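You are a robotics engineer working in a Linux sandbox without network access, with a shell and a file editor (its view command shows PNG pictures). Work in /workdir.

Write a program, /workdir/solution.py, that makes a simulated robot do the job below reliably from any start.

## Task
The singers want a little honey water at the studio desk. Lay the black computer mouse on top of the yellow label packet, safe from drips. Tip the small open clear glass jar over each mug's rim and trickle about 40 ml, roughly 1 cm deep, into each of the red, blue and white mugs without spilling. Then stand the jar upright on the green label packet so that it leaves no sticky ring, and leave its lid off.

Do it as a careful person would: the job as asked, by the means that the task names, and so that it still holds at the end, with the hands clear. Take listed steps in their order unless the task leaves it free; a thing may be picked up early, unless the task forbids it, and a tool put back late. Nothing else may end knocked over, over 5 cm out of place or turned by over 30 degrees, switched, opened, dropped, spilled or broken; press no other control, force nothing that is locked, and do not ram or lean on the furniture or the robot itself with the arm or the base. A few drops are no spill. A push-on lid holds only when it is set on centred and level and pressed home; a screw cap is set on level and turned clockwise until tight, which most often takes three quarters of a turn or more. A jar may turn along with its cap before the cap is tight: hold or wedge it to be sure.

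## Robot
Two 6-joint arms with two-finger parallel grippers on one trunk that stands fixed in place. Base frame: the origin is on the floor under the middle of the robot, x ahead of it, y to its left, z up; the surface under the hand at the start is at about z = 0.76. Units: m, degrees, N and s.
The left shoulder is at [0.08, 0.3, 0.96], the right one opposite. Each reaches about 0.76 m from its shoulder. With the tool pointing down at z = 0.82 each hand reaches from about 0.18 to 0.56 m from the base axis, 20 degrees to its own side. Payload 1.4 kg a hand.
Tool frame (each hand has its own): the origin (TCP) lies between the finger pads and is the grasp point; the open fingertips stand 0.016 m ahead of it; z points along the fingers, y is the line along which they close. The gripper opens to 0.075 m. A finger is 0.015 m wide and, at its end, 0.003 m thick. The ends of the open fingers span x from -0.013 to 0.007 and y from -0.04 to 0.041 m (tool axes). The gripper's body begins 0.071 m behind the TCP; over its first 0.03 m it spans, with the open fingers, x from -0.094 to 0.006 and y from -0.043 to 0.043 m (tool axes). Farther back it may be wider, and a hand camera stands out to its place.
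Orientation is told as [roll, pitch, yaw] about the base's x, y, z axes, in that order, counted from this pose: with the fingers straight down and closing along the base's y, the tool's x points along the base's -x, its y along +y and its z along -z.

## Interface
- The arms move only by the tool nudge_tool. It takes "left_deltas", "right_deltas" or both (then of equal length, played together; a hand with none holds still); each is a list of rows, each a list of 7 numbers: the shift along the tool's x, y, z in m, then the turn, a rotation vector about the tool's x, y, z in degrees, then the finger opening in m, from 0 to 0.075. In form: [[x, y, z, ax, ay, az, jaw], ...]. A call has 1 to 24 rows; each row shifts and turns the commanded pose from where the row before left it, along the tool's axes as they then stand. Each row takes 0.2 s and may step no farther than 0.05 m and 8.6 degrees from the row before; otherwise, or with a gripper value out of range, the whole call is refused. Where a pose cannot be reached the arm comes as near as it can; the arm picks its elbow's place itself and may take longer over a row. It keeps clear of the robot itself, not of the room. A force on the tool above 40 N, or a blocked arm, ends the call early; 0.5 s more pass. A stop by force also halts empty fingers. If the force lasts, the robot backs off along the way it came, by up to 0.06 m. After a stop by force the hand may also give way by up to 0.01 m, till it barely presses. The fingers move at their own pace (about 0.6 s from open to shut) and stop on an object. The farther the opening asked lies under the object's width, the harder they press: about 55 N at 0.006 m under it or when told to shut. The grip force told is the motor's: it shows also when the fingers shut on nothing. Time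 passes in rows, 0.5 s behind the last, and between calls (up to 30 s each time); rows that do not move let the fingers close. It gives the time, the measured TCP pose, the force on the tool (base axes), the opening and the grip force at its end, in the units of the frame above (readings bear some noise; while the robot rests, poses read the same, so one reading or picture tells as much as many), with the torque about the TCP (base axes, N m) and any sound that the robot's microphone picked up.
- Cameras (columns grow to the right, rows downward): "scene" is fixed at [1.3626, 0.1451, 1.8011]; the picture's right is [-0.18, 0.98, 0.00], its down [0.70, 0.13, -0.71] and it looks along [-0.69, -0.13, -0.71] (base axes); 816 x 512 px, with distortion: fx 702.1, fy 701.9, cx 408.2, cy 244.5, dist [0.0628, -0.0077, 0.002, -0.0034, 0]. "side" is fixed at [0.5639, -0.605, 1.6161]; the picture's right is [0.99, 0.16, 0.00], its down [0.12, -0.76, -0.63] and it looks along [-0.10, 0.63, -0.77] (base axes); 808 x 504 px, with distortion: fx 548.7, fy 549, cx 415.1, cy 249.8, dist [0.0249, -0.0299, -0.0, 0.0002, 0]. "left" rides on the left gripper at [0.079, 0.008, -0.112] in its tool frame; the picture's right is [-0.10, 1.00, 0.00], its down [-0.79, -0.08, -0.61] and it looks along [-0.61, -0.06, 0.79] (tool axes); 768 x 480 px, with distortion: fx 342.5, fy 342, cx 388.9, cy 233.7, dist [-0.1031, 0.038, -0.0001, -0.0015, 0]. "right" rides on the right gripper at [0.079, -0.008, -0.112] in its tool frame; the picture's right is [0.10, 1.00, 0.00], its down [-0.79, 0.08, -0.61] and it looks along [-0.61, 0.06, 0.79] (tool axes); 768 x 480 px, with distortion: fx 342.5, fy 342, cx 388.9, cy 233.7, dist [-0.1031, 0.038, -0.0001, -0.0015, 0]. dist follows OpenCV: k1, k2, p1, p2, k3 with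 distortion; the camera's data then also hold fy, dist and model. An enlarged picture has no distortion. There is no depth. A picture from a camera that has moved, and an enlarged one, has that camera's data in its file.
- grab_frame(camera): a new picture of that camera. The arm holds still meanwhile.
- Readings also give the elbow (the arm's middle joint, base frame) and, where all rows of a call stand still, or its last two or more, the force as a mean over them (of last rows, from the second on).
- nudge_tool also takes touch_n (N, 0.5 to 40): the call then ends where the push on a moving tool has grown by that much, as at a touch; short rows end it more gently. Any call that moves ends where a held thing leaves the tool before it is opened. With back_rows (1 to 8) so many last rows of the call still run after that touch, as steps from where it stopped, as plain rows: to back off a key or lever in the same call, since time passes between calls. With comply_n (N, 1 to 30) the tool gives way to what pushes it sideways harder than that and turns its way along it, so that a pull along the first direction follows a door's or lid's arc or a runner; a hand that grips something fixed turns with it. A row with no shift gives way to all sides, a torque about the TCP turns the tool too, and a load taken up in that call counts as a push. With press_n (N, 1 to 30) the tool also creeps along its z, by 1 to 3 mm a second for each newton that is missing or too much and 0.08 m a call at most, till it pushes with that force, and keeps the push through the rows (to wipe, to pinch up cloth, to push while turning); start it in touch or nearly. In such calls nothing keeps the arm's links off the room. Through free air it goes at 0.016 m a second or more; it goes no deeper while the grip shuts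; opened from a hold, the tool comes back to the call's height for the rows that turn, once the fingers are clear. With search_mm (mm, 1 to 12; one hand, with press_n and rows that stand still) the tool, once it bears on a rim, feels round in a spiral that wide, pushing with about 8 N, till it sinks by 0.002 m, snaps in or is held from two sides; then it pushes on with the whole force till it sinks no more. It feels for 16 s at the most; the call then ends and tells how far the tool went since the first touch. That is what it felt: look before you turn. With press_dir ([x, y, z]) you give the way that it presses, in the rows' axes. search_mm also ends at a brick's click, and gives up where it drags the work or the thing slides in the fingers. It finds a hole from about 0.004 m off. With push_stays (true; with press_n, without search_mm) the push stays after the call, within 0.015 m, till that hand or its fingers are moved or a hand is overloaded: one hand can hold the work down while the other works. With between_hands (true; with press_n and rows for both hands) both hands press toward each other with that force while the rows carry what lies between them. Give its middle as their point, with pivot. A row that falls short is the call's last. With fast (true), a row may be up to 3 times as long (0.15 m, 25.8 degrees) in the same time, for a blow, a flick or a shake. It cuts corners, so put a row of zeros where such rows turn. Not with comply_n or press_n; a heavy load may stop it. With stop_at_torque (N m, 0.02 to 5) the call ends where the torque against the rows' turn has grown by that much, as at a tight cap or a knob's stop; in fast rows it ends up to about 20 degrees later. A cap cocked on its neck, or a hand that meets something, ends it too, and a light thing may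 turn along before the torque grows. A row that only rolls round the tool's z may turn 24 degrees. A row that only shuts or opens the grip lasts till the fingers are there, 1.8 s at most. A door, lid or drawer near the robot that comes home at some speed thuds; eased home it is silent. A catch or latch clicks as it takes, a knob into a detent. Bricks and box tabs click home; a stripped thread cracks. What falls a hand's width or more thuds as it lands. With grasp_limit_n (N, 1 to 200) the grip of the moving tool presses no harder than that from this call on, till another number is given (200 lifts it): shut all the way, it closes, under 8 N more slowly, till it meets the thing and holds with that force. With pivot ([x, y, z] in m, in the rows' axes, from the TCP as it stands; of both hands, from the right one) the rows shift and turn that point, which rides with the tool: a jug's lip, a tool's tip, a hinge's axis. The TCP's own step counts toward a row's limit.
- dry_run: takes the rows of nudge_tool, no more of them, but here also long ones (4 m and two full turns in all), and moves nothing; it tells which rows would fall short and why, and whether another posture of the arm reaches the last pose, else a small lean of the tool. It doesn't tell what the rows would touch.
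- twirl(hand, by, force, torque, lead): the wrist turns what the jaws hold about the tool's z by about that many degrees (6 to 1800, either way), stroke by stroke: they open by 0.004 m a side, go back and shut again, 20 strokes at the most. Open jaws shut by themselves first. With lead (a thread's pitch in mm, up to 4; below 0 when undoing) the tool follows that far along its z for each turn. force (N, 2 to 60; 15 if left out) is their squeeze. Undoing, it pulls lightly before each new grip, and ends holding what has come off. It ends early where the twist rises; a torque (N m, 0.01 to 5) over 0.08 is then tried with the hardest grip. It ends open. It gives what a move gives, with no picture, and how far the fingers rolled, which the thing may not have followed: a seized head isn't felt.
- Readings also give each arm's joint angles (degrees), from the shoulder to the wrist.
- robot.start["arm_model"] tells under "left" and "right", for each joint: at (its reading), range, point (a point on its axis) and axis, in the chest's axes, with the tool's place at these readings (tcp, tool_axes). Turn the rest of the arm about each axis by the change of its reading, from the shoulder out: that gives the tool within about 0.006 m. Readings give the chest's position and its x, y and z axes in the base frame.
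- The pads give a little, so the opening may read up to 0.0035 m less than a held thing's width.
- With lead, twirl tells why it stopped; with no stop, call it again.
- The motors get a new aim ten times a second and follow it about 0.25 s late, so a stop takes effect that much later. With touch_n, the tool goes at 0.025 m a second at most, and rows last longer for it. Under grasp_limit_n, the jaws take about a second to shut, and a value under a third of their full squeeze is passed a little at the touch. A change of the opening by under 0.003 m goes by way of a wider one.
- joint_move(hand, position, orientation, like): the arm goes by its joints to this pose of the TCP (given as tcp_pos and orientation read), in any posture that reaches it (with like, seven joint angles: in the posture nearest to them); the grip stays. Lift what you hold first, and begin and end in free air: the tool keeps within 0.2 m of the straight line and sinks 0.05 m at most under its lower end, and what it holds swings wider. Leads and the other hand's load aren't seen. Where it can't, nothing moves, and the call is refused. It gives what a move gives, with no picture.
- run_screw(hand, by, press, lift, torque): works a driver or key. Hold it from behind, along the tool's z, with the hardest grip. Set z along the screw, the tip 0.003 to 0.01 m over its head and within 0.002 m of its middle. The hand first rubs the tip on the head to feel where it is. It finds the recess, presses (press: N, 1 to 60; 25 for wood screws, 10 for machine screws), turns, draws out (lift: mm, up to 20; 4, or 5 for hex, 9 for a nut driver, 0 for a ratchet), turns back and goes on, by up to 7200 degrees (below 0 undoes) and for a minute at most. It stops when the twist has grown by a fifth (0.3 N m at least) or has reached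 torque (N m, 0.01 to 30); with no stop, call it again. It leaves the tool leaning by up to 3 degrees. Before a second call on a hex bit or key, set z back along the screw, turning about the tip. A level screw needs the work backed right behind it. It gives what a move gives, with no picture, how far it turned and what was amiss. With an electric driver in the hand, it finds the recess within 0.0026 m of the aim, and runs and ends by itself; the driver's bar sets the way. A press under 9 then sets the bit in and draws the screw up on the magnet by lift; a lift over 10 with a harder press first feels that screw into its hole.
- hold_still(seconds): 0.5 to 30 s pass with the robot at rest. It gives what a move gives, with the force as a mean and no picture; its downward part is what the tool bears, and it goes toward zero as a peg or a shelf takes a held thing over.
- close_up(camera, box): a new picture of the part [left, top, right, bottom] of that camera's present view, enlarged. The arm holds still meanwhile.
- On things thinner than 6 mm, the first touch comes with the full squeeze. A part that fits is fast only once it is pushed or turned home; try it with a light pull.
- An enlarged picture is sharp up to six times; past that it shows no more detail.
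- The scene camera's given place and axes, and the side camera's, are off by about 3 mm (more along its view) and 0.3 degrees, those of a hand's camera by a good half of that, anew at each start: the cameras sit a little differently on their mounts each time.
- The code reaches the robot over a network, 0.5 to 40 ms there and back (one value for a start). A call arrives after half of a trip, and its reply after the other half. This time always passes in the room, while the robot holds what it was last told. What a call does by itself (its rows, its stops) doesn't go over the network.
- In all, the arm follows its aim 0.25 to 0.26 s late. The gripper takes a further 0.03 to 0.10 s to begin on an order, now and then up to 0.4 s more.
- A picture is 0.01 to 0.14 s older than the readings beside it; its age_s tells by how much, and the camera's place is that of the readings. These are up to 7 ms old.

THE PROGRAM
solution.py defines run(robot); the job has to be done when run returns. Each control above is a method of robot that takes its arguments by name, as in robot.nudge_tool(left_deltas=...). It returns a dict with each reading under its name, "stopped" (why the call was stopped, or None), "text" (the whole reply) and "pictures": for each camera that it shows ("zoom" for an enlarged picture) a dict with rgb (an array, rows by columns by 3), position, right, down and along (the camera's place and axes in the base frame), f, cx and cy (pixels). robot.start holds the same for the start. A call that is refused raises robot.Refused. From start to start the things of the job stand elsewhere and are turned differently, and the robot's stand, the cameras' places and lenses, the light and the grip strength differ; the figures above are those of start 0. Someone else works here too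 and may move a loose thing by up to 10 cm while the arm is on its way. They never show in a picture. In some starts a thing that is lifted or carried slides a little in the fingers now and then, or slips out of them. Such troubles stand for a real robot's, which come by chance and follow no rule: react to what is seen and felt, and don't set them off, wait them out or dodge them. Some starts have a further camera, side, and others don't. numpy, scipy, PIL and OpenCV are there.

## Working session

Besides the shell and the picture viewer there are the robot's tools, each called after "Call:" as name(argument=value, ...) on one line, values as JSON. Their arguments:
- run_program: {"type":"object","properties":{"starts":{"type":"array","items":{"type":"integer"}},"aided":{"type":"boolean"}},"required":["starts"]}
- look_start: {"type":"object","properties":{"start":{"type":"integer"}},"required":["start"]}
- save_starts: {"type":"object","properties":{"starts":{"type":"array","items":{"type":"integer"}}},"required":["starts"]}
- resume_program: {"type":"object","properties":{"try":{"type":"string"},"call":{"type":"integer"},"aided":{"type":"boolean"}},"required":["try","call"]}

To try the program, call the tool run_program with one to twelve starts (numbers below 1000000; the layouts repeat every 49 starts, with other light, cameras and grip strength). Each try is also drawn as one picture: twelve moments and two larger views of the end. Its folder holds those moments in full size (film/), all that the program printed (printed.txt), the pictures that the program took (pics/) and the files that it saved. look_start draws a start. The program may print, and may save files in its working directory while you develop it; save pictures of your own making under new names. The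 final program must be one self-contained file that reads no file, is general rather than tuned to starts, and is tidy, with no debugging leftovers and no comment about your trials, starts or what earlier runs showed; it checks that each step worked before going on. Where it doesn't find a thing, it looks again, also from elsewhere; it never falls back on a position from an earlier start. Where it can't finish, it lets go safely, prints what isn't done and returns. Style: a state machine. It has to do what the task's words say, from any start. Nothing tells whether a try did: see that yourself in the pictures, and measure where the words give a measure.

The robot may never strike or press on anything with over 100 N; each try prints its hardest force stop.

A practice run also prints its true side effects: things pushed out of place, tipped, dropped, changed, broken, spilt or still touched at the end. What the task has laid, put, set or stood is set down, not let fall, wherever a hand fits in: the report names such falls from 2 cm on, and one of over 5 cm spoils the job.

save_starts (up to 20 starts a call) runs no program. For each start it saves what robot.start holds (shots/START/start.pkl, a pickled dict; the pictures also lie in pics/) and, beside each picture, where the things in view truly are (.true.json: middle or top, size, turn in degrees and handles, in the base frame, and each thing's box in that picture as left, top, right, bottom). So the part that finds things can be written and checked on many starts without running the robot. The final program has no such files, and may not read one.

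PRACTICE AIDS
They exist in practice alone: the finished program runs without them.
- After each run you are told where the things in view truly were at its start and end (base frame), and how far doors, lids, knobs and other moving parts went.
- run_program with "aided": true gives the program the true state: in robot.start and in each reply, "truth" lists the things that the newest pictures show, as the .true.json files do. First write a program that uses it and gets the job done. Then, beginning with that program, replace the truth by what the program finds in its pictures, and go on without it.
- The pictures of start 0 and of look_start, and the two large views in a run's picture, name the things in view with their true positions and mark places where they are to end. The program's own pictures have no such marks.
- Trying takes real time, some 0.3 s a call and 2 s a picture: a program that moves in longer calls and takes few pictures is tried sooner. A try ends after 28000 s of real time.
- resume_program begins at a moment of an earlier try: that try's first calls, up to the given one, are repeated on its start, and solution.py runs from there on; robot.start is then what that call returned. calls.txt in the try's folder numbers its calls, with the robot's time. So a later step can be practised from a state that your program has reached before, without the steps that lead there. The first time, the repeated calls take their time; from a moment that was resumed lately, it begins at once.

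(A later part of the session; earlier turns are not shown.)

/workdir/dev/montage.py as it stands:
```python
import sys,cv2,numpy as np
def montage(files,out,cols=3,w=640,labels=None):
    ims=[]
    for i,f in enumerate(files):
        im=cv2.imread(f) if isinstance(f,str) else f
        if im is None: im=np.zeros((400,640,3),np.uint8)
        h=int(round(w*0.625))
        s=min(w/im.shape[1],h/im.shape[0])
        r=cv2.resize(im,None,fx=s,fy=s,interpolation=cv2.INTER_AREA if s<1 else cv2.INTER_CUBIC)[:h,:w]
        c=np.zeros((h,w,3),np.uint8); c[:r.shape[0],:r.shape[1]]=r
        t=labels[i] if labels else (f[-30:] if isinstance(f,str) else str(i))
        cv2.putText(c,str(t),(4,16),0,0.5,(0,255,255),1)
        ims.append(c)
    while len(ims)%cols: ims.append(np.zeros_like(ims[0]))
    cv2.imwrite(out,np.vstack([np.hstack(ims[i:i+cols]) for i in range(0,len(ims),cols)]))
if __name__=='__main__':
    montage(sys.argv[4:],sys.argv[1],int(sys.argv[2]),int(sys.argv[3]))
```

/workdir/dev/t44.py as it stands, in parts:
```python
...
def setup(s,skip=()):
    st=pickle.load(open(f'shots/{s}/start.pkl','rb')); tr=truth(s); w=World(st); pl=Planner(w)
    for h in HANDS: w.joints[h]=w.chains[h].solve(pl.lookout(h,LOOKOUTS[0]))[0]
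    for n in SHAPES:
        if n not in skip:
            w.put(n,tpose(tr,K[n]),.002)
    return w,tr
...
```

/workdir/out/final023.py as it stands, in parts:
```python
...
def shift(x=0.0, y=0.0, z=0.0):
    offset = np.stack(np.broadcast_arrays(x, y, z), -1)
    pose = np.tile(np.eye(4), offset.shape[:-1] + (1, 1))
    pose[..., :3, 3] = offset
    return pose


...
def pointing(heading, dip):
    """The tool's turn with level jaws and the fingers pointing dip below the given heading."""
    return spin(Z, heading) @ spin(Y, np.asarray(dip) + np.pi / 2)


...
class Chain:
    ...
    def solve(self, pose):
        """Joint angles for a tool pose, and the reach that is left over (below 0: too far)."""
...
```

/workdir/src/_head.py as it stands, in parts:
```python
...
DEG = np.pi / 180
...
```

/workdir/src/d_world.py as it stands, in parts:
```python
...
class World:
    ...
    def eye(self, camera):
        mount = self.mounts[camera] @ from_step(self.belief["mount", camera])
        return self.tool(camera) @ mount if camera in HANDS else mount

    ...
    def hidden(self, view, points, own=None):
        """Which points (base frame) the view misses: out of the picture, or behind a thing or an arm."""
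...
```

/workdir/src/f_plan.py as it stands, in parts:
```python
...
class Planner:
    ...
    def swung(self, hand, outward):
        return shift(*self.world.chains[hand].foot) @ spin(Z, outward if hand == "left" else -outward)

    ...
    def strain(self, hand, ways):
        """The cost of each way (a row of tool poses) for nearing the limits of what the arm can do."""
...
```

View /workdir/out/m1.png

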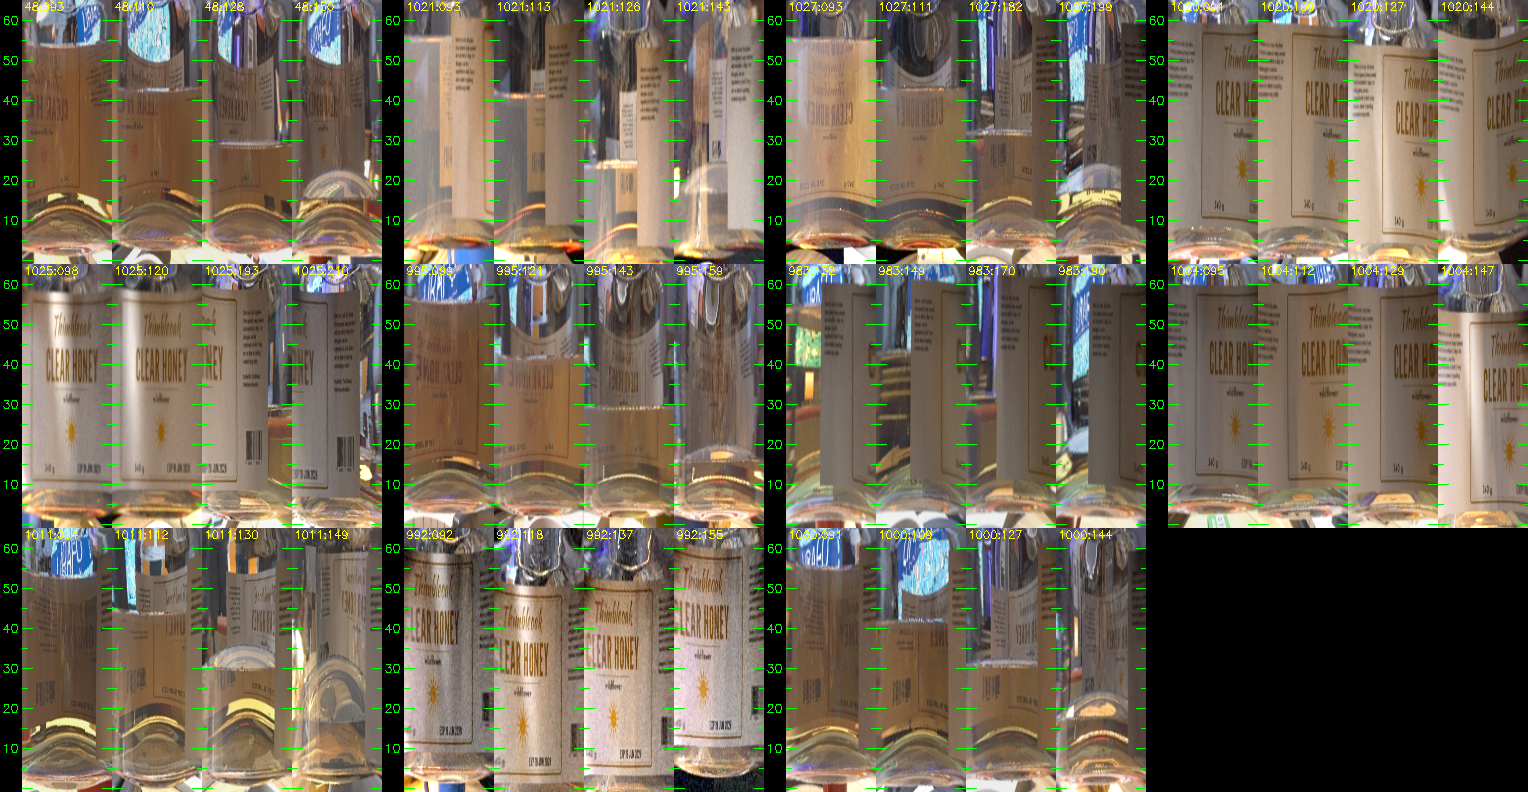

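Call:
run_program(starts=[12,9,36,40], aided=true)

```text
start 12: the program ran to its end; ended at 127 s after 164 calls; force stops 0; side effects: none; picture: runs/031_start12/film.png
truly, at the start (base frame, m): computer mouse middle [0.337, 0.532, 0.777], turned 19.0 degrees; label packet middle [0.289, 0.276, 0.77], turned 73.0 degrees; honey jar middle [0.396, 0.177, 0.808], turned -95.0 degrees; mug middle [0.489, 0.438, 0.807], turned 117.0 degrees; mug middle [0.612, 0.252, 0.807], turned 97.0 degrees; mug middle [0.533, 0.086, 0.807], turned 87.0 degrees; label packet middle [0.412, 0.346, 0.77], turned 131.0 degrees; enter key middle [0.093, 0.65, 0.779], slid to -0.0 (shut 0.0, open 0.002); keyboard d five key middle [0.33, 0.736, 0.8], turned to -0.0 degrees (shut 0.0, open 2.0); keyboard c five key middle [0.317, 0.761, 0.8], turned to -0.0 degrees (shut 0.0, open 2.0); keyboard a four key middle [0.277, 0.789, 0.8], turned to -0.0 degrees (shut 0.0, open 2.0); keyboard b four key middle [0.302, 0.776, 0.8], turned to -0.0 degrees (shut 0.0, open 2.0); keyboard e five key middle [0.355, 0.723, 0.8], turned to -0.0 degrees (shut 0.0, open 2.0); keyboard f five key middle [0.37, 0.708, 0.8], turned to -0.0 degrees (shut 0.0, open 2.0); keyboard g five key middle [0.383, 0.683, 0.8], turned to -0.0 degrees (shut 0.0, open 2.0); keyboard g four key middle [0.26, 0.807, 0.8], turned to -0.0 degrees (shut 0.0, open 2.0)
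truly, at the end (base frame, m): computer mouse middle [0.337, 0.532, 0.777], turned 19.0 degrees; label packet middle [0.289, 0.276, 0.77], turned 73.0 degrees; honey jar middle [0.396, 0.177, 0.808], turned -95.0 degrees; mug middle [0.489, 0.438, 0.807], turned 117.0 degrees; mug middle [0.612, 0.252, 0.807], turned 97.0 degrees; mug middle [0.533, 0.086, 0.807], turned 87.0 degrees; label packet middle [0.412, 0.346, 0.77], turned 131.0 degrees; desk writing board middle [0.574, 0.286, 0.679], slid to 0.0 (shut 0.0, open 0.32); lid middle [0.742, 0.177, 0.767], turned -45.0 degrees
truly, parts that move: enter key slides from 0 (shut) to 2 (open) mm: -0 at the start, -0 to -0 on the way, -0 at the end; keyboard d five key turns from 0 (shut) to 2 (open) degrees: -0 at the start, -0 to -0 on the way, -0 at the end; keyboard c five key turns from 0 (shut) to 2 (open) degrees: -0 at the start, -0 to -0 on the way, -0 at the end; keyboard a four key turns from 0 (shut) to 2 (open) degrees: -0 at the start, -0 to -0 on the way, -0 at the end; keyboard b four key turns from 0 (shut) to 2 (open) degrees: -0 at the start, -0 to -0 on the way, -0 at the end; keyboard e five key turns from 0 (shut) to 2 (open) degrees: -0 at the start, -0 to -0 on the way, -0 at the end; keyboard f five key turns from 0 (shut) to 2 (open) degrees: -0 at the start, -0 to -0 on the way, -0 at the end; keyboard g five key turns from 0 (shut) to 2 (open) degrees: -0 at the start, -0 to -0 on the way, -0 at the end

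start 9: the program ran to its end; ended at 284 s after 233 calls; force stops 0; side effects: none; picture: runs/031_start9/film.png
truly, at the start (base frame, m): computer mouse middle [0.481, 0.286, 0.777], turned -87.0 degrees; label packet middle [0.402, 0.138, 0.77], turned 168.0 degrees; honey jar middle [0.449, -0.027, 0.808], turned -139.0 degrees; mug middle [0.559, 0.12, 0.807], turned -63.0 degrees; mug middle [0.678, -0.123, 0.807], turned -32.0 degrees; mug middle [0.375, -0.154, 0.807], turned 166.0 degrees; label packet middle [0.551, -0.105, 0.77], turned -84.0 degrees; enter key middle [0.476, 0.494, 0.779], slid to -0.0 (shut 0.0, open 0.002); lid middle [0.6, -0.3, 0.767], turned -90.0 degrees; keyboard g five key middle [0.704, 0.312, 0.8], turned to -0.0 degrees (shut 0.0, open 2.0); keyboard a five key middle [0.704, 0.287, 0.8], turned to -0.0 degrees (shut 0.0, open 2.0); keyboard f five key middle [0.713, 0.339, 0.8], turned to -0.0 degrees (shut 0.0, open 2.0); keyboard b five key middle [0.713, 0.26, 0.8], turned to -0.0 degrees (shut 0.0, open 2.0); keyboard d five key middle [0.704, 0.387, 0.8], turned to -0.0 degrees (shut 0.0, open 2.0); keyboard e five key middle [0.713, 0.36, 0.8], turned to -0.0 degrees (shut 0.0, open 2.0); keyboard c six key middle [0.718, 0.237, 0.8], turned to -0.0 degrees (shut 0.0, open 2.0)
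truly, at the end (base frame, m): computer mouse middle [0.404, 0.14, 0.797], turned -103.0 degrees; label packet middle [0.403, 0.142, 0.77], turned 167.0 degrees; honey jar middle [0.551, -0.102, 0.828], turned -174.0 degrees; mug middle [0.559, 0.12, 0.807], turned -63.0 degrees; mug middle [0.678, -0.123, 0.807], turned -32.0 degrees; mug middle [0.375, -0.154, 0.807], turned 166.0 degrees; label packet middle [0.551, -0.105, 0.77], turned -84.0 degrees; space key middle [0.443, 0.641, 0.779], slid to -0.0 (shut 0.0, open 0.002); enter key middle [0.476, 0.494, 0.779], slid to -0.0 (shut 0.0, open 0.002); computer keyboard middle [0.485, 0.63, 0.772], turned -90.0 degrees
truly, parts that move: enter key slides from 0 (shut) to 2 (open) mm: -0 at the start, -0 to -0 on the way, -0 at the end; keyboard g five key turns from 0 (shut) to 2 (open) degrees: -0 at the start, -0 to -0 on the way, -0 at the end; keyboard a five key turns from 0 (shut) to 2 (open) degrees: -0 at the start, -0 to -0 on the way, -0 at the end; keyboard f five key turns from 0 (shut) to 2 (open) degrees: -0 at the start, -0 to -0 on the way, -0 at the end; keyboard b five key turns from 0 (shut) to 2 (open) degrees: -0 at the start, -0 to -0 on the way, -0 at the end; keyboard d five key turns from 0 (shut) to 2 (open) degrees: -0 at the start, -0 to -0 on the way, -0 at the end; keyboard e five key turns from 0 (shut) to 2 (open) degrees: -0 at the start, -0 to -0 on the way, -0 at the end; keyboard c six key turns from 0 (shut) to 2 (open) degrees: -0 at the start, -0 to -0 on the way, -0 at the end

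start 36: the program ran to its end; ended at 209 s after 171 calls; force stops 0; side effects: none; picture: runs/031_start36/film.png
truly, at the start (base frame, m): computer mouse middle [0.592, 0.295, 0.777], turned 167.0 degrees; label packet middle [0.5, 0.094, 0.77], turned -179.0 degrees; honey jar middle [0.519, -0.102, 0.808], turned 67.0 degrees; mug middle [0.654, 0.04, 0.807], turned -175.0 degrees; mug middle [0.787, -0.142, 0.807], turned 0.0 degrees; mug middle [0.472, -0.252, 0.807], turned -76.0 degrees; label packet middle [0.64, -0.06, 0.77], turned 0.0 degrees; space key middle [0.543, 0.591, 0.779], slid to -0.0 (shut 0.0, open 0.002); enter key middle [0.576, 0.444, 0.779], slid to -0.0 (shut 0.0, open 0.002); computer keyboard middle [0.585, 0.58, 0.772], turned -90.0 degrees; lid middle [0.7, -0.35, 0.767], turned -90.0 degrees; desk writing board middle [0.658, -0.153, 0.679], slid to 0.0 (shut 0.0, open 0.32)
truly, at the end (base frame, m): computer mouse middle [0.503, 0.095, 0.797], turned 97.0 degrees; label packet middle [0.5, 0.095, 0.77], turned -179.0 degrees; honey jar middle [0.642, -0.06, 0.828], turned 67.0 degrees; mug middle [0.654, 0.04, 0.807], turned -175.0 degrees; mug middle [0.787, -0.142, 0.807], turned 0.0 degrees; mug middle [0.472, -0.252, 0.807], turned -76.0 degrees; label packet middle [0.64, -0.06, 0.77], turned 0.0 degrees; space key middle [0.543, 0.591, 0.779], slid to -0.0 (shut 0.0, open 0.002); computer keyboard middle [0.585, 0.58, 0.772], turned -90.0 degrees; enter key middle [0.576, 0.444, 0.779], slid to -0.0 (shut 0.0, open 0.002)
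truly, parts that move: space key slides from 0 (shut) to 2 (open) mm: -0 at the start, -0 to -0 on the way, -0 at the end; enter key slides from 0 (shut) to 2 (open) mm: -0 at the start, -0 to -0 on the way, -0 at the end; desk writing board slides from 0 (shut) to 320 (open) mm: 0 at the start, 0 to 0 on the way, 0 at the end; keyboard g five key turns from 0 (shut) to 2 (open) degrees: -0 at the start, -0 to -0 on the way, -0 at the end; keyboard a five key turns from 0 (shut) to 2 (open) degrees: -0 at the start, -0 to -0 on the way, -0 at the end; keyboard f five key turns from 0 (shut) to 2 (open) degrees: -0 at the start, -0 to -0 on the way, -0 at the end; keyboard d five key turns from 0 (shut) to 2 (open) degrees: -0 at the start, -0 to -0 on the way, -0 at the end; keyboard e five key turns from 0 (shut) to 2 (open) degrees: -0 at the start, -0 to -0 on the way, -0 at the end

start 40: the program ran to its end; ended at 215 s after 184 calls; force stops 0; side effects: none; picture: runs/031_start40/film.png
truly, at the start (base frame, m): computer mouse middle [0.62, 0.245, 0.777], turned -69.0 degrees; label packet middle [0.406, 0.064, 0.77], turned 178.0 degrees; honey jar middle [0.466, -0.186, 0.808], turned -31.0 degrees; mug middle [0.687, -0.014, 0.807], turned -37.0 degrees; mug middle [0.669, -0.178, 0.807], turned -140.0 degrees; mug middle [0.469, -0.351, 0.807], turned -158.0 degrees; label packet middle [0.527, -0.039, 0.77], turned -79.0 degrees; enter key middle [0.526, 0.394, 0.779], slid to -0.0 (shut 0.0, open 0.002); space key middle [0.493, 0.541, 0.779], slid to -0.0 (shut 0.0, open 0.002); computer keyboard middle [0.535, 0.53, 0.772], turned -90.0 degrees; lid middle [0.65, -0.4, 0.767], turned -90.0 degrees; keyboard d five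 key middle [0.754, 0.287, 0.8], turned to -0.0 degrees (shut 0.0, open 2.0); keyboard a four key middle [0.754, 0.362, 0.8], turned to -0.0 degrees (shut 0.0, open 2.0); keyboard c five key middle [0.763, 0.314, 0.8], turned to -0.0 degrees (shut 0.0, open 2.0); keyboard b four key middle [0.763, 0.335, 0.8], turned to -0.0 degrees (shut 0.0, open 2.0); keyboard g four key middle [0.754, 0.387, 0.8], turned to -0.0 degrees (shut 0.0, open 2.0)
truly, at the end (base frame, m): computer mouse middle [0.406, 0.063, 0.797], turned -93.0 degrees; label packet middle [0.406, 0.065, 0.77], turned 178.0 degrees; honey jar middle [0.529, -0.037, 0.828], turned -54.0 degrees; mug middle [0.687, -0.014, 0.807], turned -37.0 degrees; mug middle [0.669, -0.178, 0.807], turned -140.0 degrees; mug middle [0.469, -0.351, 0.807], turned -158.0 degrees; label packet middle [0.527, -0.039, 0.77], turned -79.0 degrees; space key middle [0.493, 0.541, 0.779], slid to -0.0 (shut 0.0, open 0.002); computer keyboard middle [0.535, 0.53, 0.772], turned -90.0 degrees; enter key middle [0.526, 0.394, 0.779], slid to -0.0 (shut 0.0, open 0.002)
truly, parts that move: enter key slides from 0 (shut) to 2 (open) mm: -0 at the start, -0 to -0 on the way, -0 at the end; space key slides from 0 (shut) to 2 (open) mm: -0 at the start, -0 to -0 on the way, -0 at the end; keyboard d five key turns from 0 (shut) to 2 (open) degrees: -0 at the start, -0 to -0 on the way, -0 at the end; keyboard a four key turns from 0 (shut) to 2 (open) degrees: -0 at the start, -0 to -0 on the way, -0 at the end; keyboard c five key turns from 0 (shut) to 2 (open) degrees: -0 at the start, -0 to -0 on the way, -0 at the end; keyboard b four key turns from 0 (shut) to 2 (open) degrees: -0 at the start, -0 to -0 on the way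, -0 at the end; keyboard g four key turns from 0 (shut) to 2 (open) degrees: -0 at the start, -0 to -0 on the way, -0 at the end; keyboard g five key turns from 0 (shut) to 2 (open) degrees: -0 at the start, -0 to -0 on the way, -0 at the end
```

```bash
cd /workdir && grep -v '^ *$' runs/031_start12/printed.txt | awk '/ c /{printf "%s%s ", $1":", $4; next} {print substr($0,1,125)}' | head -90; for s in 9 36 40; do echo START $s; grep -E "search|^[A-Z]|^==" runs/031_start$s/printed.txt | cut -c1-34 | tr '\n' ';'; done
```

```text
NO SIDE
== rise 0 left None []
1 L 2.0 [187 626 952] e [ 0.9 -0.2  0.2] 0.2 o75.0 F2 
2 R 4.0 [ 397 -301  954] e [-2.3  0.5 -1.5] 0.6 o75.0 F3 
== survey 2 left None []
3 L 7.1 [ 272  552 1000] e [-0.2 -0.3 -1. ] 0.1 o75.0 F4 
  4 g le  
5 R 11.0 [ 272 -552 1000] e [ 1.8 -0.9 -0.8] 0.2 o75.0 F5 
  6 g ri  
  7 search scene 1 0 [(542, 64), (622, 228), (366, 716), (198, 316)]
8:1:94   8 search scene 2 0 [(622, 228), (366, 716), (198, 316), (134, 396)]
9:2:91   9 search scene 3 0 [(366, 716), (198, 316), (130, 396), (374, 296)]
10:3:25 11:3:15   11 search scene g 0 [(466, 368), (470, 364), (434, 328), (434, 328)]
  11 search scene y 0 [(794, 428), (822, 372), (766, 352), (782, 480)]
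12:y:34 13:y:41 14:y:32 15:y:31   15 search scene m 0 [(338, 528), (334, 528), (498, 312), (522, 612)]
16:m:100 17:m:95 18:   18 search scene j 0 [(402, 172), (382, 444), (326, 428), (290, 244)]
19:j:95   20 search left 3 0 [(482, 436), (422, 672), (482, 716), (570, 696)]
21:3:82   21 search left g 0 []
  21 search left y 0 [(694, 396), (686, 376), (774, 388), (726, 356)]
22:y:40 23:y:30 24:y:49 25:y:30   25 search left m 0 [(322, 536), (486, 716), (318, 532), (566, 700)]
26:m:100 27:m:64 28:m:94 29:m:0   30 search right g 0 []
  30 search right y 0 []
  30 search right m 0 []
31 L 29.6 [ 384  242 1000] e [3.  0.2 4. ] 1.3 o75.0 F1 
  32 g le 2:90 3:88 1:86 j:78 
33 R 34.3 [ 384 -242 1000] e [-2.8 -0.   0.1] 0.4 o75.0 F1 
  34 g ri 1:92 2:92 j:63 
  35 search scene g 1 [(410, 344), (410, 344), (434, 400), (466, 364), (386, 380), (382, 380)]
36:g:100 37:g:79 38:g:41 39: 40:g:13 41:g:9   41 search scene y 1 [(790, 428), (814, 376), (758, 356), (762, 280), (774, 480), (758, 340)]
42:y:33 43:y:34 44:y:33 45: 46:y:28 47:y:35   47 search scene m 1 [(334, 532), (342, 532), (918, 172), (606, 52), (394, 264), (330, 272)]
48:m:100   49 search left g 1 [(454, 296), (474, 356), (446, 284), (454, 360), (490, 328)]
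50:g:22 51:g:41 52:g:22 53: 54:g:13   54 search left y 1 [(718, 392), (714, 388), (722, 452), (766, 412), (702, 444), (762, 472)]
55:y:58 56:y:34 57:y:36 58:y:50 59:y:29 60:y:42   61 search right g 1 []
  61 search right y 1 [(790, 420), (794, 396), (826, 440), (758, 444), (830, 376), (806, 480)]
62:y:44 63:y:59 64:y:30 65:y:32 66:y:41 67:y:30 69 L 59.4 [  88  628 1000] e [ 1.3 -2.1 -0.5] 0.8 o75.0 F3 
  70 g le  
72 R 66.0 [  88 -628 1000] e [ 1.7  0.3 -1.1] 1.0 o75.0 F5 
  73 g ri  
74:j:97   75 search scene g 2 []
  75 search scene y 2 [(286, 272), (786, 428), (814, 376), (758, 356), (278, 232), (774, 480), (754, 344), (726, 432)]
76:y:100 77:y:36 78:y:36 79:y:34 80: 81:y:31 82:y:32 83:y:19   84 search left g 2 []
  84 search left y 2 []
  85 search right g 2 []
  85 search right y 2 []
86 L 77.0 [ 370  412 1000] e [ 2.9  3.3 -0.5] 0.8 o75.0 F1 
  87 g le 2:90 3:89 m:100 
88 R 82.0 [ 370 -412 1000] e [-1.2 -1.5 -0.3] 0.8 o75.0 F2 
  89 g ri  
90:j:94 91:m:100   92 search scene g 3 [(394, 404), (398, 360), (342, 392), (446, 372), (382, 344), (438, 368), (358, 360), (390, 420), (334, 
93: 94: 95: 96: 97: 98: 99:g:10   99 search scene y 3 [(854, 376), (730, 284), (766, 332), (810, 336), (778, 500), (782, 276), (290, 268), (770, 172), (726, 
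100: 101: 102: 103: 104:y:13 105:y:36 106:y:29 107:y:36   108 search left g 3 [(410, 344), (466, 364), (410, 344), (418, 416), (462, 292), (466, 364), (434, 284), (486, 324), (486, 
109:g:100   109 search left y 3 [(758, 448), (698, 440), (762, 448), (698, 440), (722, 312), (710, 372), (698, 480), (818, 456), (710, 
110:y:44 111:y:57 112:y:58 113:y:54 114: 115: 116:y:28 117:y:31 118: 119:y:40   120 search right y 3 []
121 L 100.0 [ 359  160 1000] e [-2.1 -0.7 -0.6] 0.9 o75.0 F4 
  122 g le 1:90 2:83 j:91 3:86 
123 R 104.0 [ 359 -160 1000] e [ 2.3  0.2 -5.7] 0.4 o75.0 F2 
  124 g ri 3:90 1:83 j:74 g:95 m:97 
  125 search scene y 4 [(786, 424), (814, 372), (758, 352), (770, 480), (754, 340), (722, 432), (814, 372), (774, 420), (854,
126:y:35 127:y:38 128:y:32 129:y:25 130:y:30 131:y:21 132:y:24 133:y:29 134:y:19 135:y:25 136:y:15 137:y:23   138 search left y 4 [(786, 360), (738, 336), (722, 344), (698, 360), (690, 396), (730, 436), (782, 352), (762, 412), (690, 
139:y:47 140:y:45 141:y:27 142:y:20 143:y:28 144:y:32 145:y:47 146:y:49 147:y:25 148:y:32 149:y:28 150:y:22   151 search right y 4 [(746, 128), (754, 136), (722, 104), (782, 164), (290, 164), (754, 180), (338, 232), (298, 172), (250,
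152:y:62 153:y:54 154:y:49 155:y:65 156:y:27 157:y:56 158:y:52 159:y:38 160:y:52 161:y:53 162:y:35 163: Not found: yellow packet
== give_up 163 left None []
164 L 126.7 [356 162 998] e [-0.6 -0.1  0. ] 0.1 o75.0 F2 
Not done: the mouse is not on the yellow packet; the jar is not on the green packet; the red mug lacks its portion; the blue 
{'red': 0, 'blue': 0, 'white': 0}
START 9
NO SIDE;== rise 0 left None [];== survey 2 left None [];  7 search scene 1 0 [(674, -115),;  8 search scene 2 0 [(562, 132), ;  9 search scene 3 0 [(402, -159),;  10 search scene g 0 [(562, -107);  11 search scene y 0 [(414, 136),;  12 search scene m 0 [(494, 280),;  16 search scene j 0 [(458, -31),;  18 search left m 0 [(262, 628), ;  23 search right m 0 [(754, -499);  33 search scene m 1 [(490, 292),;== decide 38 left None [];== take 38 left mouse [];== decide 56 left mouse [];== set_down 56 left mouse [];== survey 68 left mouse [];== decide 75 left mouse [];== take 75 right jar ['red', 'blue;== decide 96 right jar ['red', 'bl;== pour 96 right jar ['red', 'blue;POUR: the jar has to be gripped an;== recover 96 right jar [];== decide 97 right jar [];== set_down 97 right jar [];== survey 116 right jar [];== decide 124 right jar [];== take 124 right jar ['red', 'blu;== decide 147 right jar ['red', 'b;== pour 147 right jar ['red', 'blu;== decide 162 right jar ['red', 'b;== pour 162 right jar ['red', 'blu;== decide 177 right jar ['red', 'b;== pour 177 right jar ['red', 'blu;== pour 182 right jar ['red', 'blu;== decide 200 right jar ['red', 'b;== set_down 200 right jar ['red', ;== survey 222 right jar ['red', 'b;== decide 230 right jar ['red', 'b;The job is done.;START 36
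NO SIDE;== rise 0 left None [];== survey 2 left None [];  7 search scene 1 0 [(470, -235),;  8 search scene 2 0 [(770, -139),;  9 search scene 3 0 [(674, 44), (;  10 search scene g 0 [(638, -55),;  14 search scene y 0 [(498, 96), ;  15 search scene m 0 [(590, 300),;  16 search scene j 0 [(666, -255);  19 search left g 0 [];  20 search right g 0 [];  26 search scene g 1 [(638, -55),;== decide 31 left None [];== take 31 left mouse [];== decide 49 left mouse [];== set_down 49 left mouse [];== survey 61 left mouse [];== decide 68 left mouse [];== take 68 right jar ['red', 'blue;== decide 89 right jar ['red', 'bl;== pour 89 right jar ['red', 'blue;== decide 104 right jar ['red', 'b;== pour 104 right jar ['red', 'blu;== decide 125 right jar ['red', 'b;== pour 125 right jar ['red', 'blu;== decide 142 right jar ['red', 'b;== set_down 142 right jar ['red', ;== survey 160 right jar ['red', 'b;== decide 168 right jar ['red', 'b;The job is done.;START 40
NO SIDE;== rise 0 left None [];== survey 2 left None [];  7 search scene 1 0 [(690, -167),;  8 search scene 2 0 [(494, -347),;  9 search scene 3 0 [(682, -7), (;  13 search scene g 0 [(534, -39),;  14 search scene y 0 [(414, 52), ;  17 search scene m 0 [(630, 232),;  18 search scene j 0 [(666, -483);  22 search left 3 0 [(822, 452), ;  27 search right 3 0 [(642, -511);  36 search scene 3 1 [(678, -7), ;== decide 41 left None [];== take 41 left mouse [];== decide 59 left mouse [];== set_down 59 left mouse [];== survey 71 left mouse [];== decide 79 left mouse [];== take 79 right jar ['red', 'blue;== decide 99 right jar ['red', 'bl;== pour 99 right jar ['red', 'blue;== pour 103 right jar ['red', 'blu;== decide 118 right jar ['red', 'b;== pour 118 right jar ['red', 'blu;== pour 122 right jar ['red', 'blu;== decide 137 right jar ['red',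 'b;== pour 137 right jar ['red', 'blu;== decide 155 right jar ['red', 'b;== set_down 155 right jar ['red', ;== survey 173 right jar ['red', 'b;== decide 181 right jar ['red', 'b;The job is done.;
```

```bash
cd /workdir && grep -n "def lookout" -A14 src/f_plan.py; python3 - <<'E'
import sys,glob; sys.path.insert(0,'dev')
from montage import montage; import cv2,numpy as np
fs=sorted(glob.glob('runs/031_start12/pics/*scene.png'))[1:]
L=sorted(glob.glob('runs/031_start12/pics/*left.png'))[2::2]; R=sorted(glob.glob('runs/031_start12/pics/*right.png'))[2::2]
fs=[x for t in zip(fs,L,R) for x in t]
montage([(255*(cv2.imread(f)/255.)**.7).astype(np.uint8) for f in fs],'out/m1.png',3,500,[f[-13:] for f in fs])
E
```

```text
53:    def lookout(self, hand, outward):
54-        """A high pose of the hand, from which its camera sees the desk. The jar stays upright."""
55-        if self.world.held(hand) != "jar":
56-            return self.swung(hand, outward) @ shift(0.33, 0, 0.04) @ pointing(0, 70 * DEG)
57-        grip = self.world.grip("jar")
58-        return (self.swung(hand, outward) @ shift(0.42, 0, 0.03)
59-                @ spin(Z, -bearing(grip[:3, 2])) @ shift(*-grip[:3, 3]) @ grip)
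60-
61:    def lookout_for(self, hand, name):
62-        swing = bearing(self.world.pose(name)[:3, 3] - self.world.chains[hand].foot)
63-        return self.lookout(hand, swing if hand == "left" else -swing)
64-
65-    def raised(self, hand, tools, name=None, grips=None):
66-        """Tool poses lifted, with their load, to the height of travel."""
67-        low = lowest(tools, self.hand_balls)
68-        if name:
69-            low = np.minimum(low, lowest(tools @ inverse(grips), SHAPES[name].balls))
70-        return self.world.chains[hand].drawn_in(shift(z=np.maximum(CRUISE_Z - low, 0)) @ tools)[0]
71-
72-    def strain(self, hand, ways):
73-        """The cost of each way (a row of tool poses) for nearing the limits of what the arm can do."""
74-        chain = self.world.chains[hand]
75-        joints, spare = chain.solve(ways)
```

View /workdir/out/m1.png

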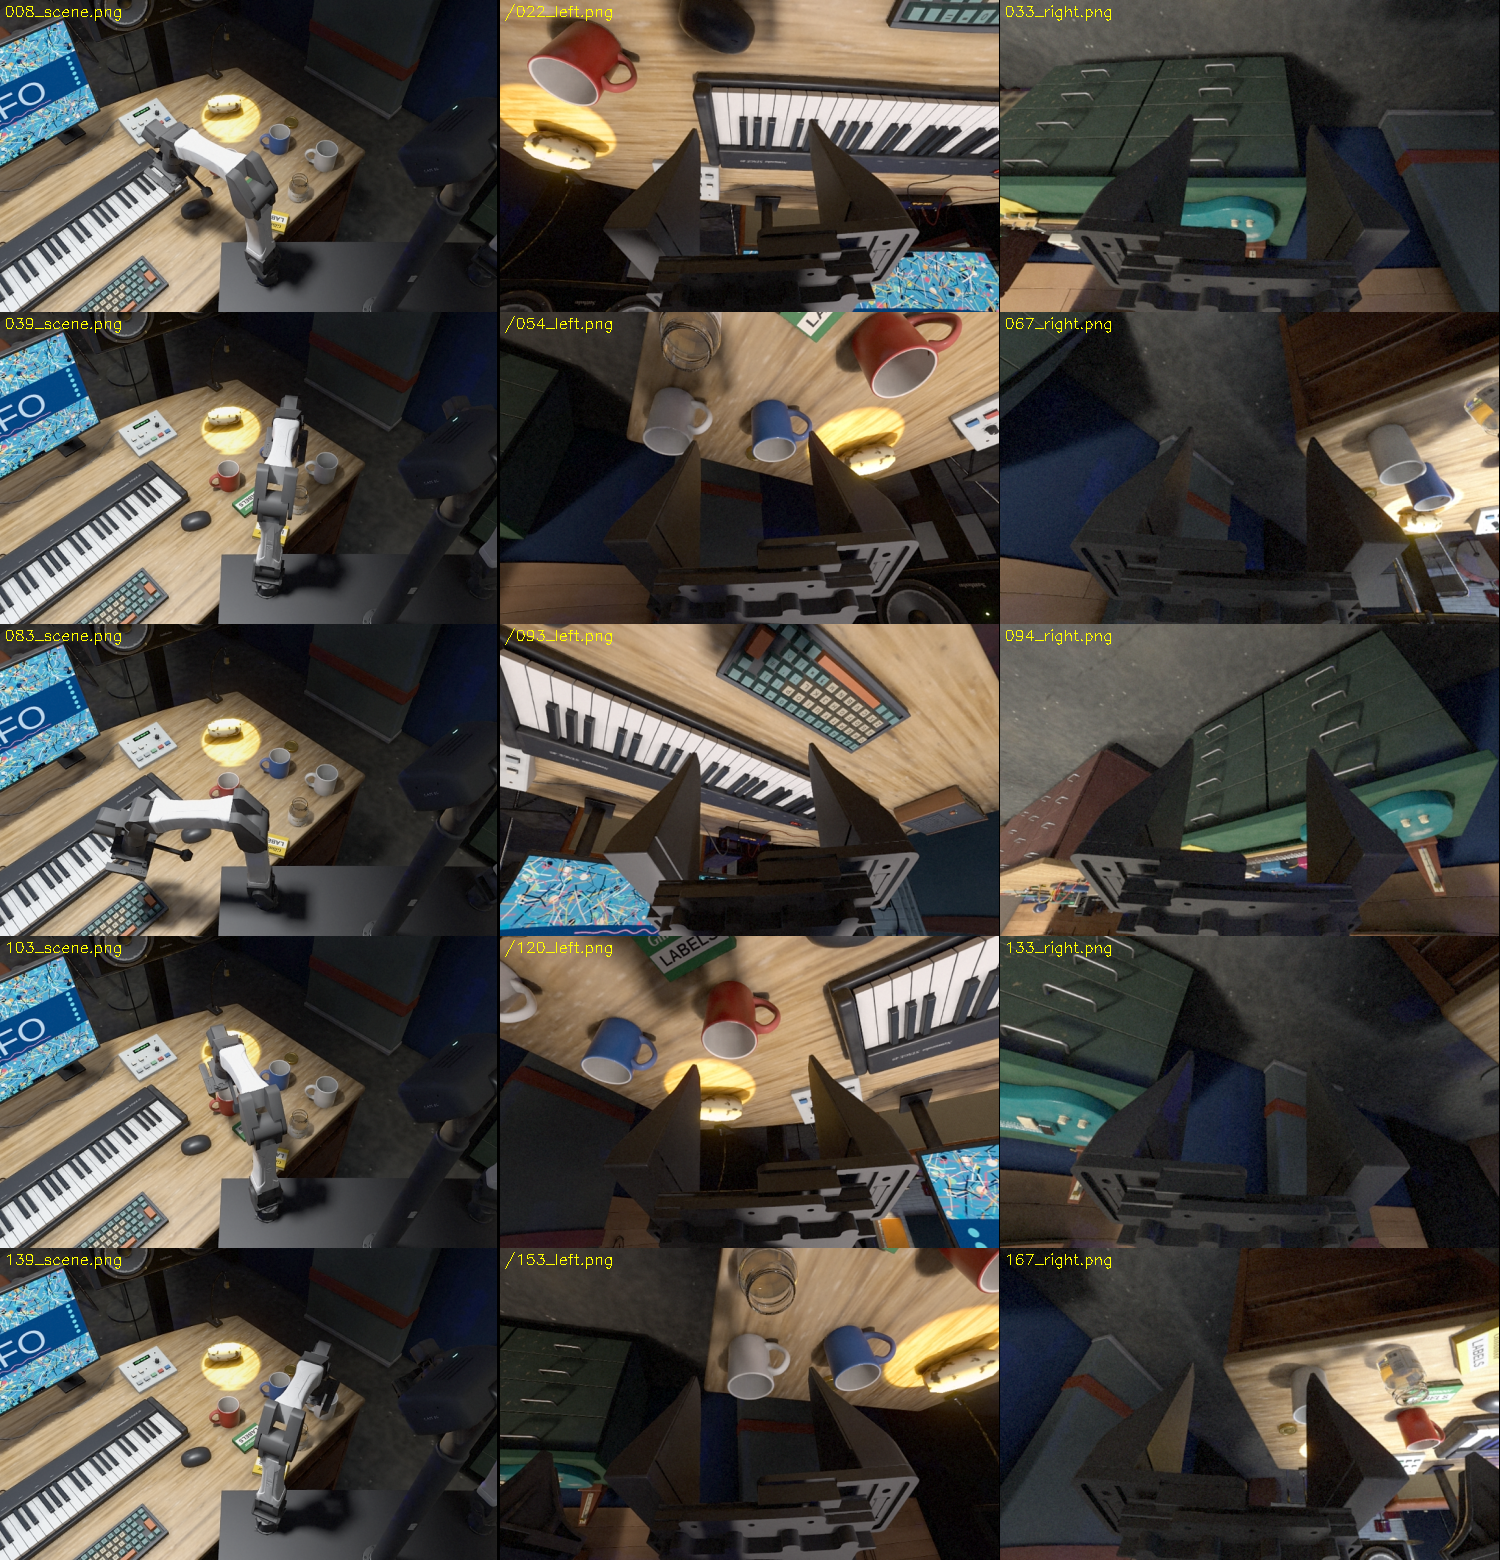

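```bash
cd /workdir && sed -n 1,52p src/f_plan.py && sed -n 72,92p src/f_plan.py && cat > dev/t46.py <<'E'
from t44 import *
w,tr=setup(12); pl=Planner(w); ch=w.chains['left']
for reach,h,dip in [(.33,.04,70),(.28,.04,80),(.25,.04,80),(.25,.02,85),(.22,.04,80),(.28,0,90),(.25,0,90),(.3,-.02,95),(.33,-.03,100)]:
    T=pl.swung('left',0)@shift(reach,0,h)@pointing(0,dip*DEG)
    q,spare=ch.solve(T); w.joints['left']=q
    xs=np.arange(0.08,1,.01); P=np.c_[xs,np.full(len(xs),.3),np.full(len(xs),.77)]
    sv=w.anchors; w.anchors={}; ok=~w.hidden(w.lenses['left'],P); w.anchors=sv
    print(reach,h,dip,q/DEG,np.round(spare,3),'sees x',xs[ok].min().round(2),xs[ok].max().round(2),'cam',w.eye('left')[:3,3],'strain',pl.strain('left',T[None,None]))
E
python3 dev/t46.py
```

```text
# ----------------------------------------------------------------------------------------------
# Planning. Candidates are weighed by a cost that grows as joints near their limits and as the arm
# nears other things; it is infinite for what can't be done. A grip is a tool pose in a thing's frame.
# ----------------------------------------------------------------------------------------------

# side: 1 tips the jar to the hand's left, -1 to its right; forward: turned so far toward the fingertips;
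# heading: of the stream, from the arm's outward direction.
Pour = namedtuple("Pour", "side forward heading")

# How to take a thing, how many mugs to serve with that grip, and whether it then goes to its packet.
Plan = namedtuple("Plan", "cost hand grip count to_packet", defaults=(np.inf, None, None, 0, True))

# Height, dip and cost of the grips round the jar. Higher ones reach farther, and hold less surely.
JAR_GRIPS = [(0.044, 29 * DEG, 0.0), (0.039, 35 * DEG, 0.1), (0.037, 42 * DEG, 1.0),
             (0.050, 25 * DEG, 1.5), (0.056, 22 * DEG, 6.0)]
REGRIP_COST = 14.0
EARLY_COST = 15.0  # of standing the jar on its packet before all mugs are served
CLUTTER_HEIGHT = 0.025  # taken for what lies on the desk and has no model


def shortfall(room, ample, least):
    """The cost of having less room than ample; it climbs steeply near the least that will do."""
    lack = np.clip((ample - room) / (ample - least), 0, 1)
    return np.where(room > least, 4 * lack ** 2 + 30 * lack ** 8, np.inf)


def lowest(poses, balls):
    return (carry(poses, balls[:, :3])[..., 2] - balls[:, 3]).min(-1)


def body_distance(points):
    """Distance from the zone round its pedestal and its arms' feet, out of which the robot keeps its hands."""
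    from_foot = np.hypot(points[..., 0] - 0.06, np.abs(points[..., 1]) - 0.3)
    return np.minimum(box_distance(points, (-0.157, -0.427, 0), (0.157, 0.427, 0.863)),
                      prism_distance(from_foot - 0.056, points[..., 2], 0, 0.99))


def stretch(first, last, count):
    """For each pair of poses that are turned alike, so many on the line between them."""
    shares = np.linspace(0, 1, count)[:, None, None]
    return first[:, None] * (1 - shares) + last[:, None] * shares


class Planner:
    def __init__(self, world):
        self.world = world
        self.hand_balls = GRIPPER.balls(OPEN)

    def swung(self, hand, outward):
        return shift(*self.world.chains[hand].foot) @ spin(Z, outward if hand == "left" else -outward)

    def strain(self, hand, ways):
        """The cost of each way (a row of tool poses) for nearing the limits of what the arm can do."""
        chain = self.world.chains[hand]
        joints, spare = chain.solve(ways)
        readings = joints - self.world.belief["offset", hand]
        rooms = np.delete(np.concatenate([readings - chain.limits[:, 0], chain.limits[:, 1] - readings], -1), 2, -1)
        gaps = body_distance(carry(chain.tool(readings), self.hand_balls[:, :3])) - self.hand_balls[:, 3]
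        return (shortfall(rooms.min((1, 2)), 14 * DEG, 0) + shortfall(spare.min(1), 0.02, 0.001)
                + shortfall(gaps.min((1, 2)), 0.035, 0))

    def crowding(self, hand, ways, name):
        """The cost of each way for the arm's nearness to the desk, the other arm and all things but one."""
        world = self.world
        centres, radii = world.arm_balls(hand, ways, OPEN)
        beside_other = carry(inverse(self.swung(HANDS[hand == "left"], PARKED)), centres)
        gaps = [world.distance(other, centres) for other in world.standing() if other != name]
        gaps.append(box_distance(beside_other, (-0.1, -0.08, -0.1), (0.38, 0.08, 0.5)))
        cost = sum(shortfall((gap - radii).min((1, 2)), 0.016, -0.002) for gap in gaps)
        return cost + shortfall((centres[..., 2] - radii)[..., radii > 0].min((1, 2)) - DESK_Z, 0.006, -0.006)

    def site_costs(self, hand, name, places, grips):
0.33 0.04 70 [  0.01 -86.2   82.22  73.98  -0.     0.01] 0.127 sees x 0.41 0.99 cam [0.28 0.31 1.08] strain [0.]
0.28 0.04 80 [  0.01 -87.79  83.12  84.68  -0.     0.01] 0.13 sees x 0.32 0.91 cam [0.24 0.31 1.1 ] strain [0.]
0.25 0.04 80 [  0.01 -94.3   89.5   84.8   -0.     0.01] 0.15 sees x 0.29 0.88 cam [0.21 0.31 1.1 ] strain [0.]
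0.25 0.02 85 [  0.01 -89.87  90.03  84.84  -0.     0.01] 0.151 sees x 0.27 0.74 cam [0.22 0.31 1.08] strain [0.]
0.22 0.04 80 [   0.01 -100.79   95.1    85.7    -0.      0.01] 0.168 sees x 0.26 0.85 cam [0.18 0.31 1.1 ] strain [0.]
0.28 0 90 [  0.01 -78.55  82.73  85.82  -0.     0.01] 0.129 sees x 0.28 0.67 cam [0.26 0.31 1.07] strain [0.]
0.25 0 90 [  0.01 -85.06  90.21  84.85  -0.     0.01] 0.152 sees x 0.25 0.64 cam [0.23 0.31 1.07] strain [0.]
0.3 -0.02 95 [  0.01 -69.04  76.08  87.96   0.     0.01] 0.11 sees x 0.28 0.62 cam [0.29 0.31 1.06] strain [0.03]
0.33 -0.03 100 [  0.01 -56.99  62.07  94.92   0.     0.01] 0.074 sees x 0.3 0.6 cam [0.33 0.31 1.05] strain [1.75]
```

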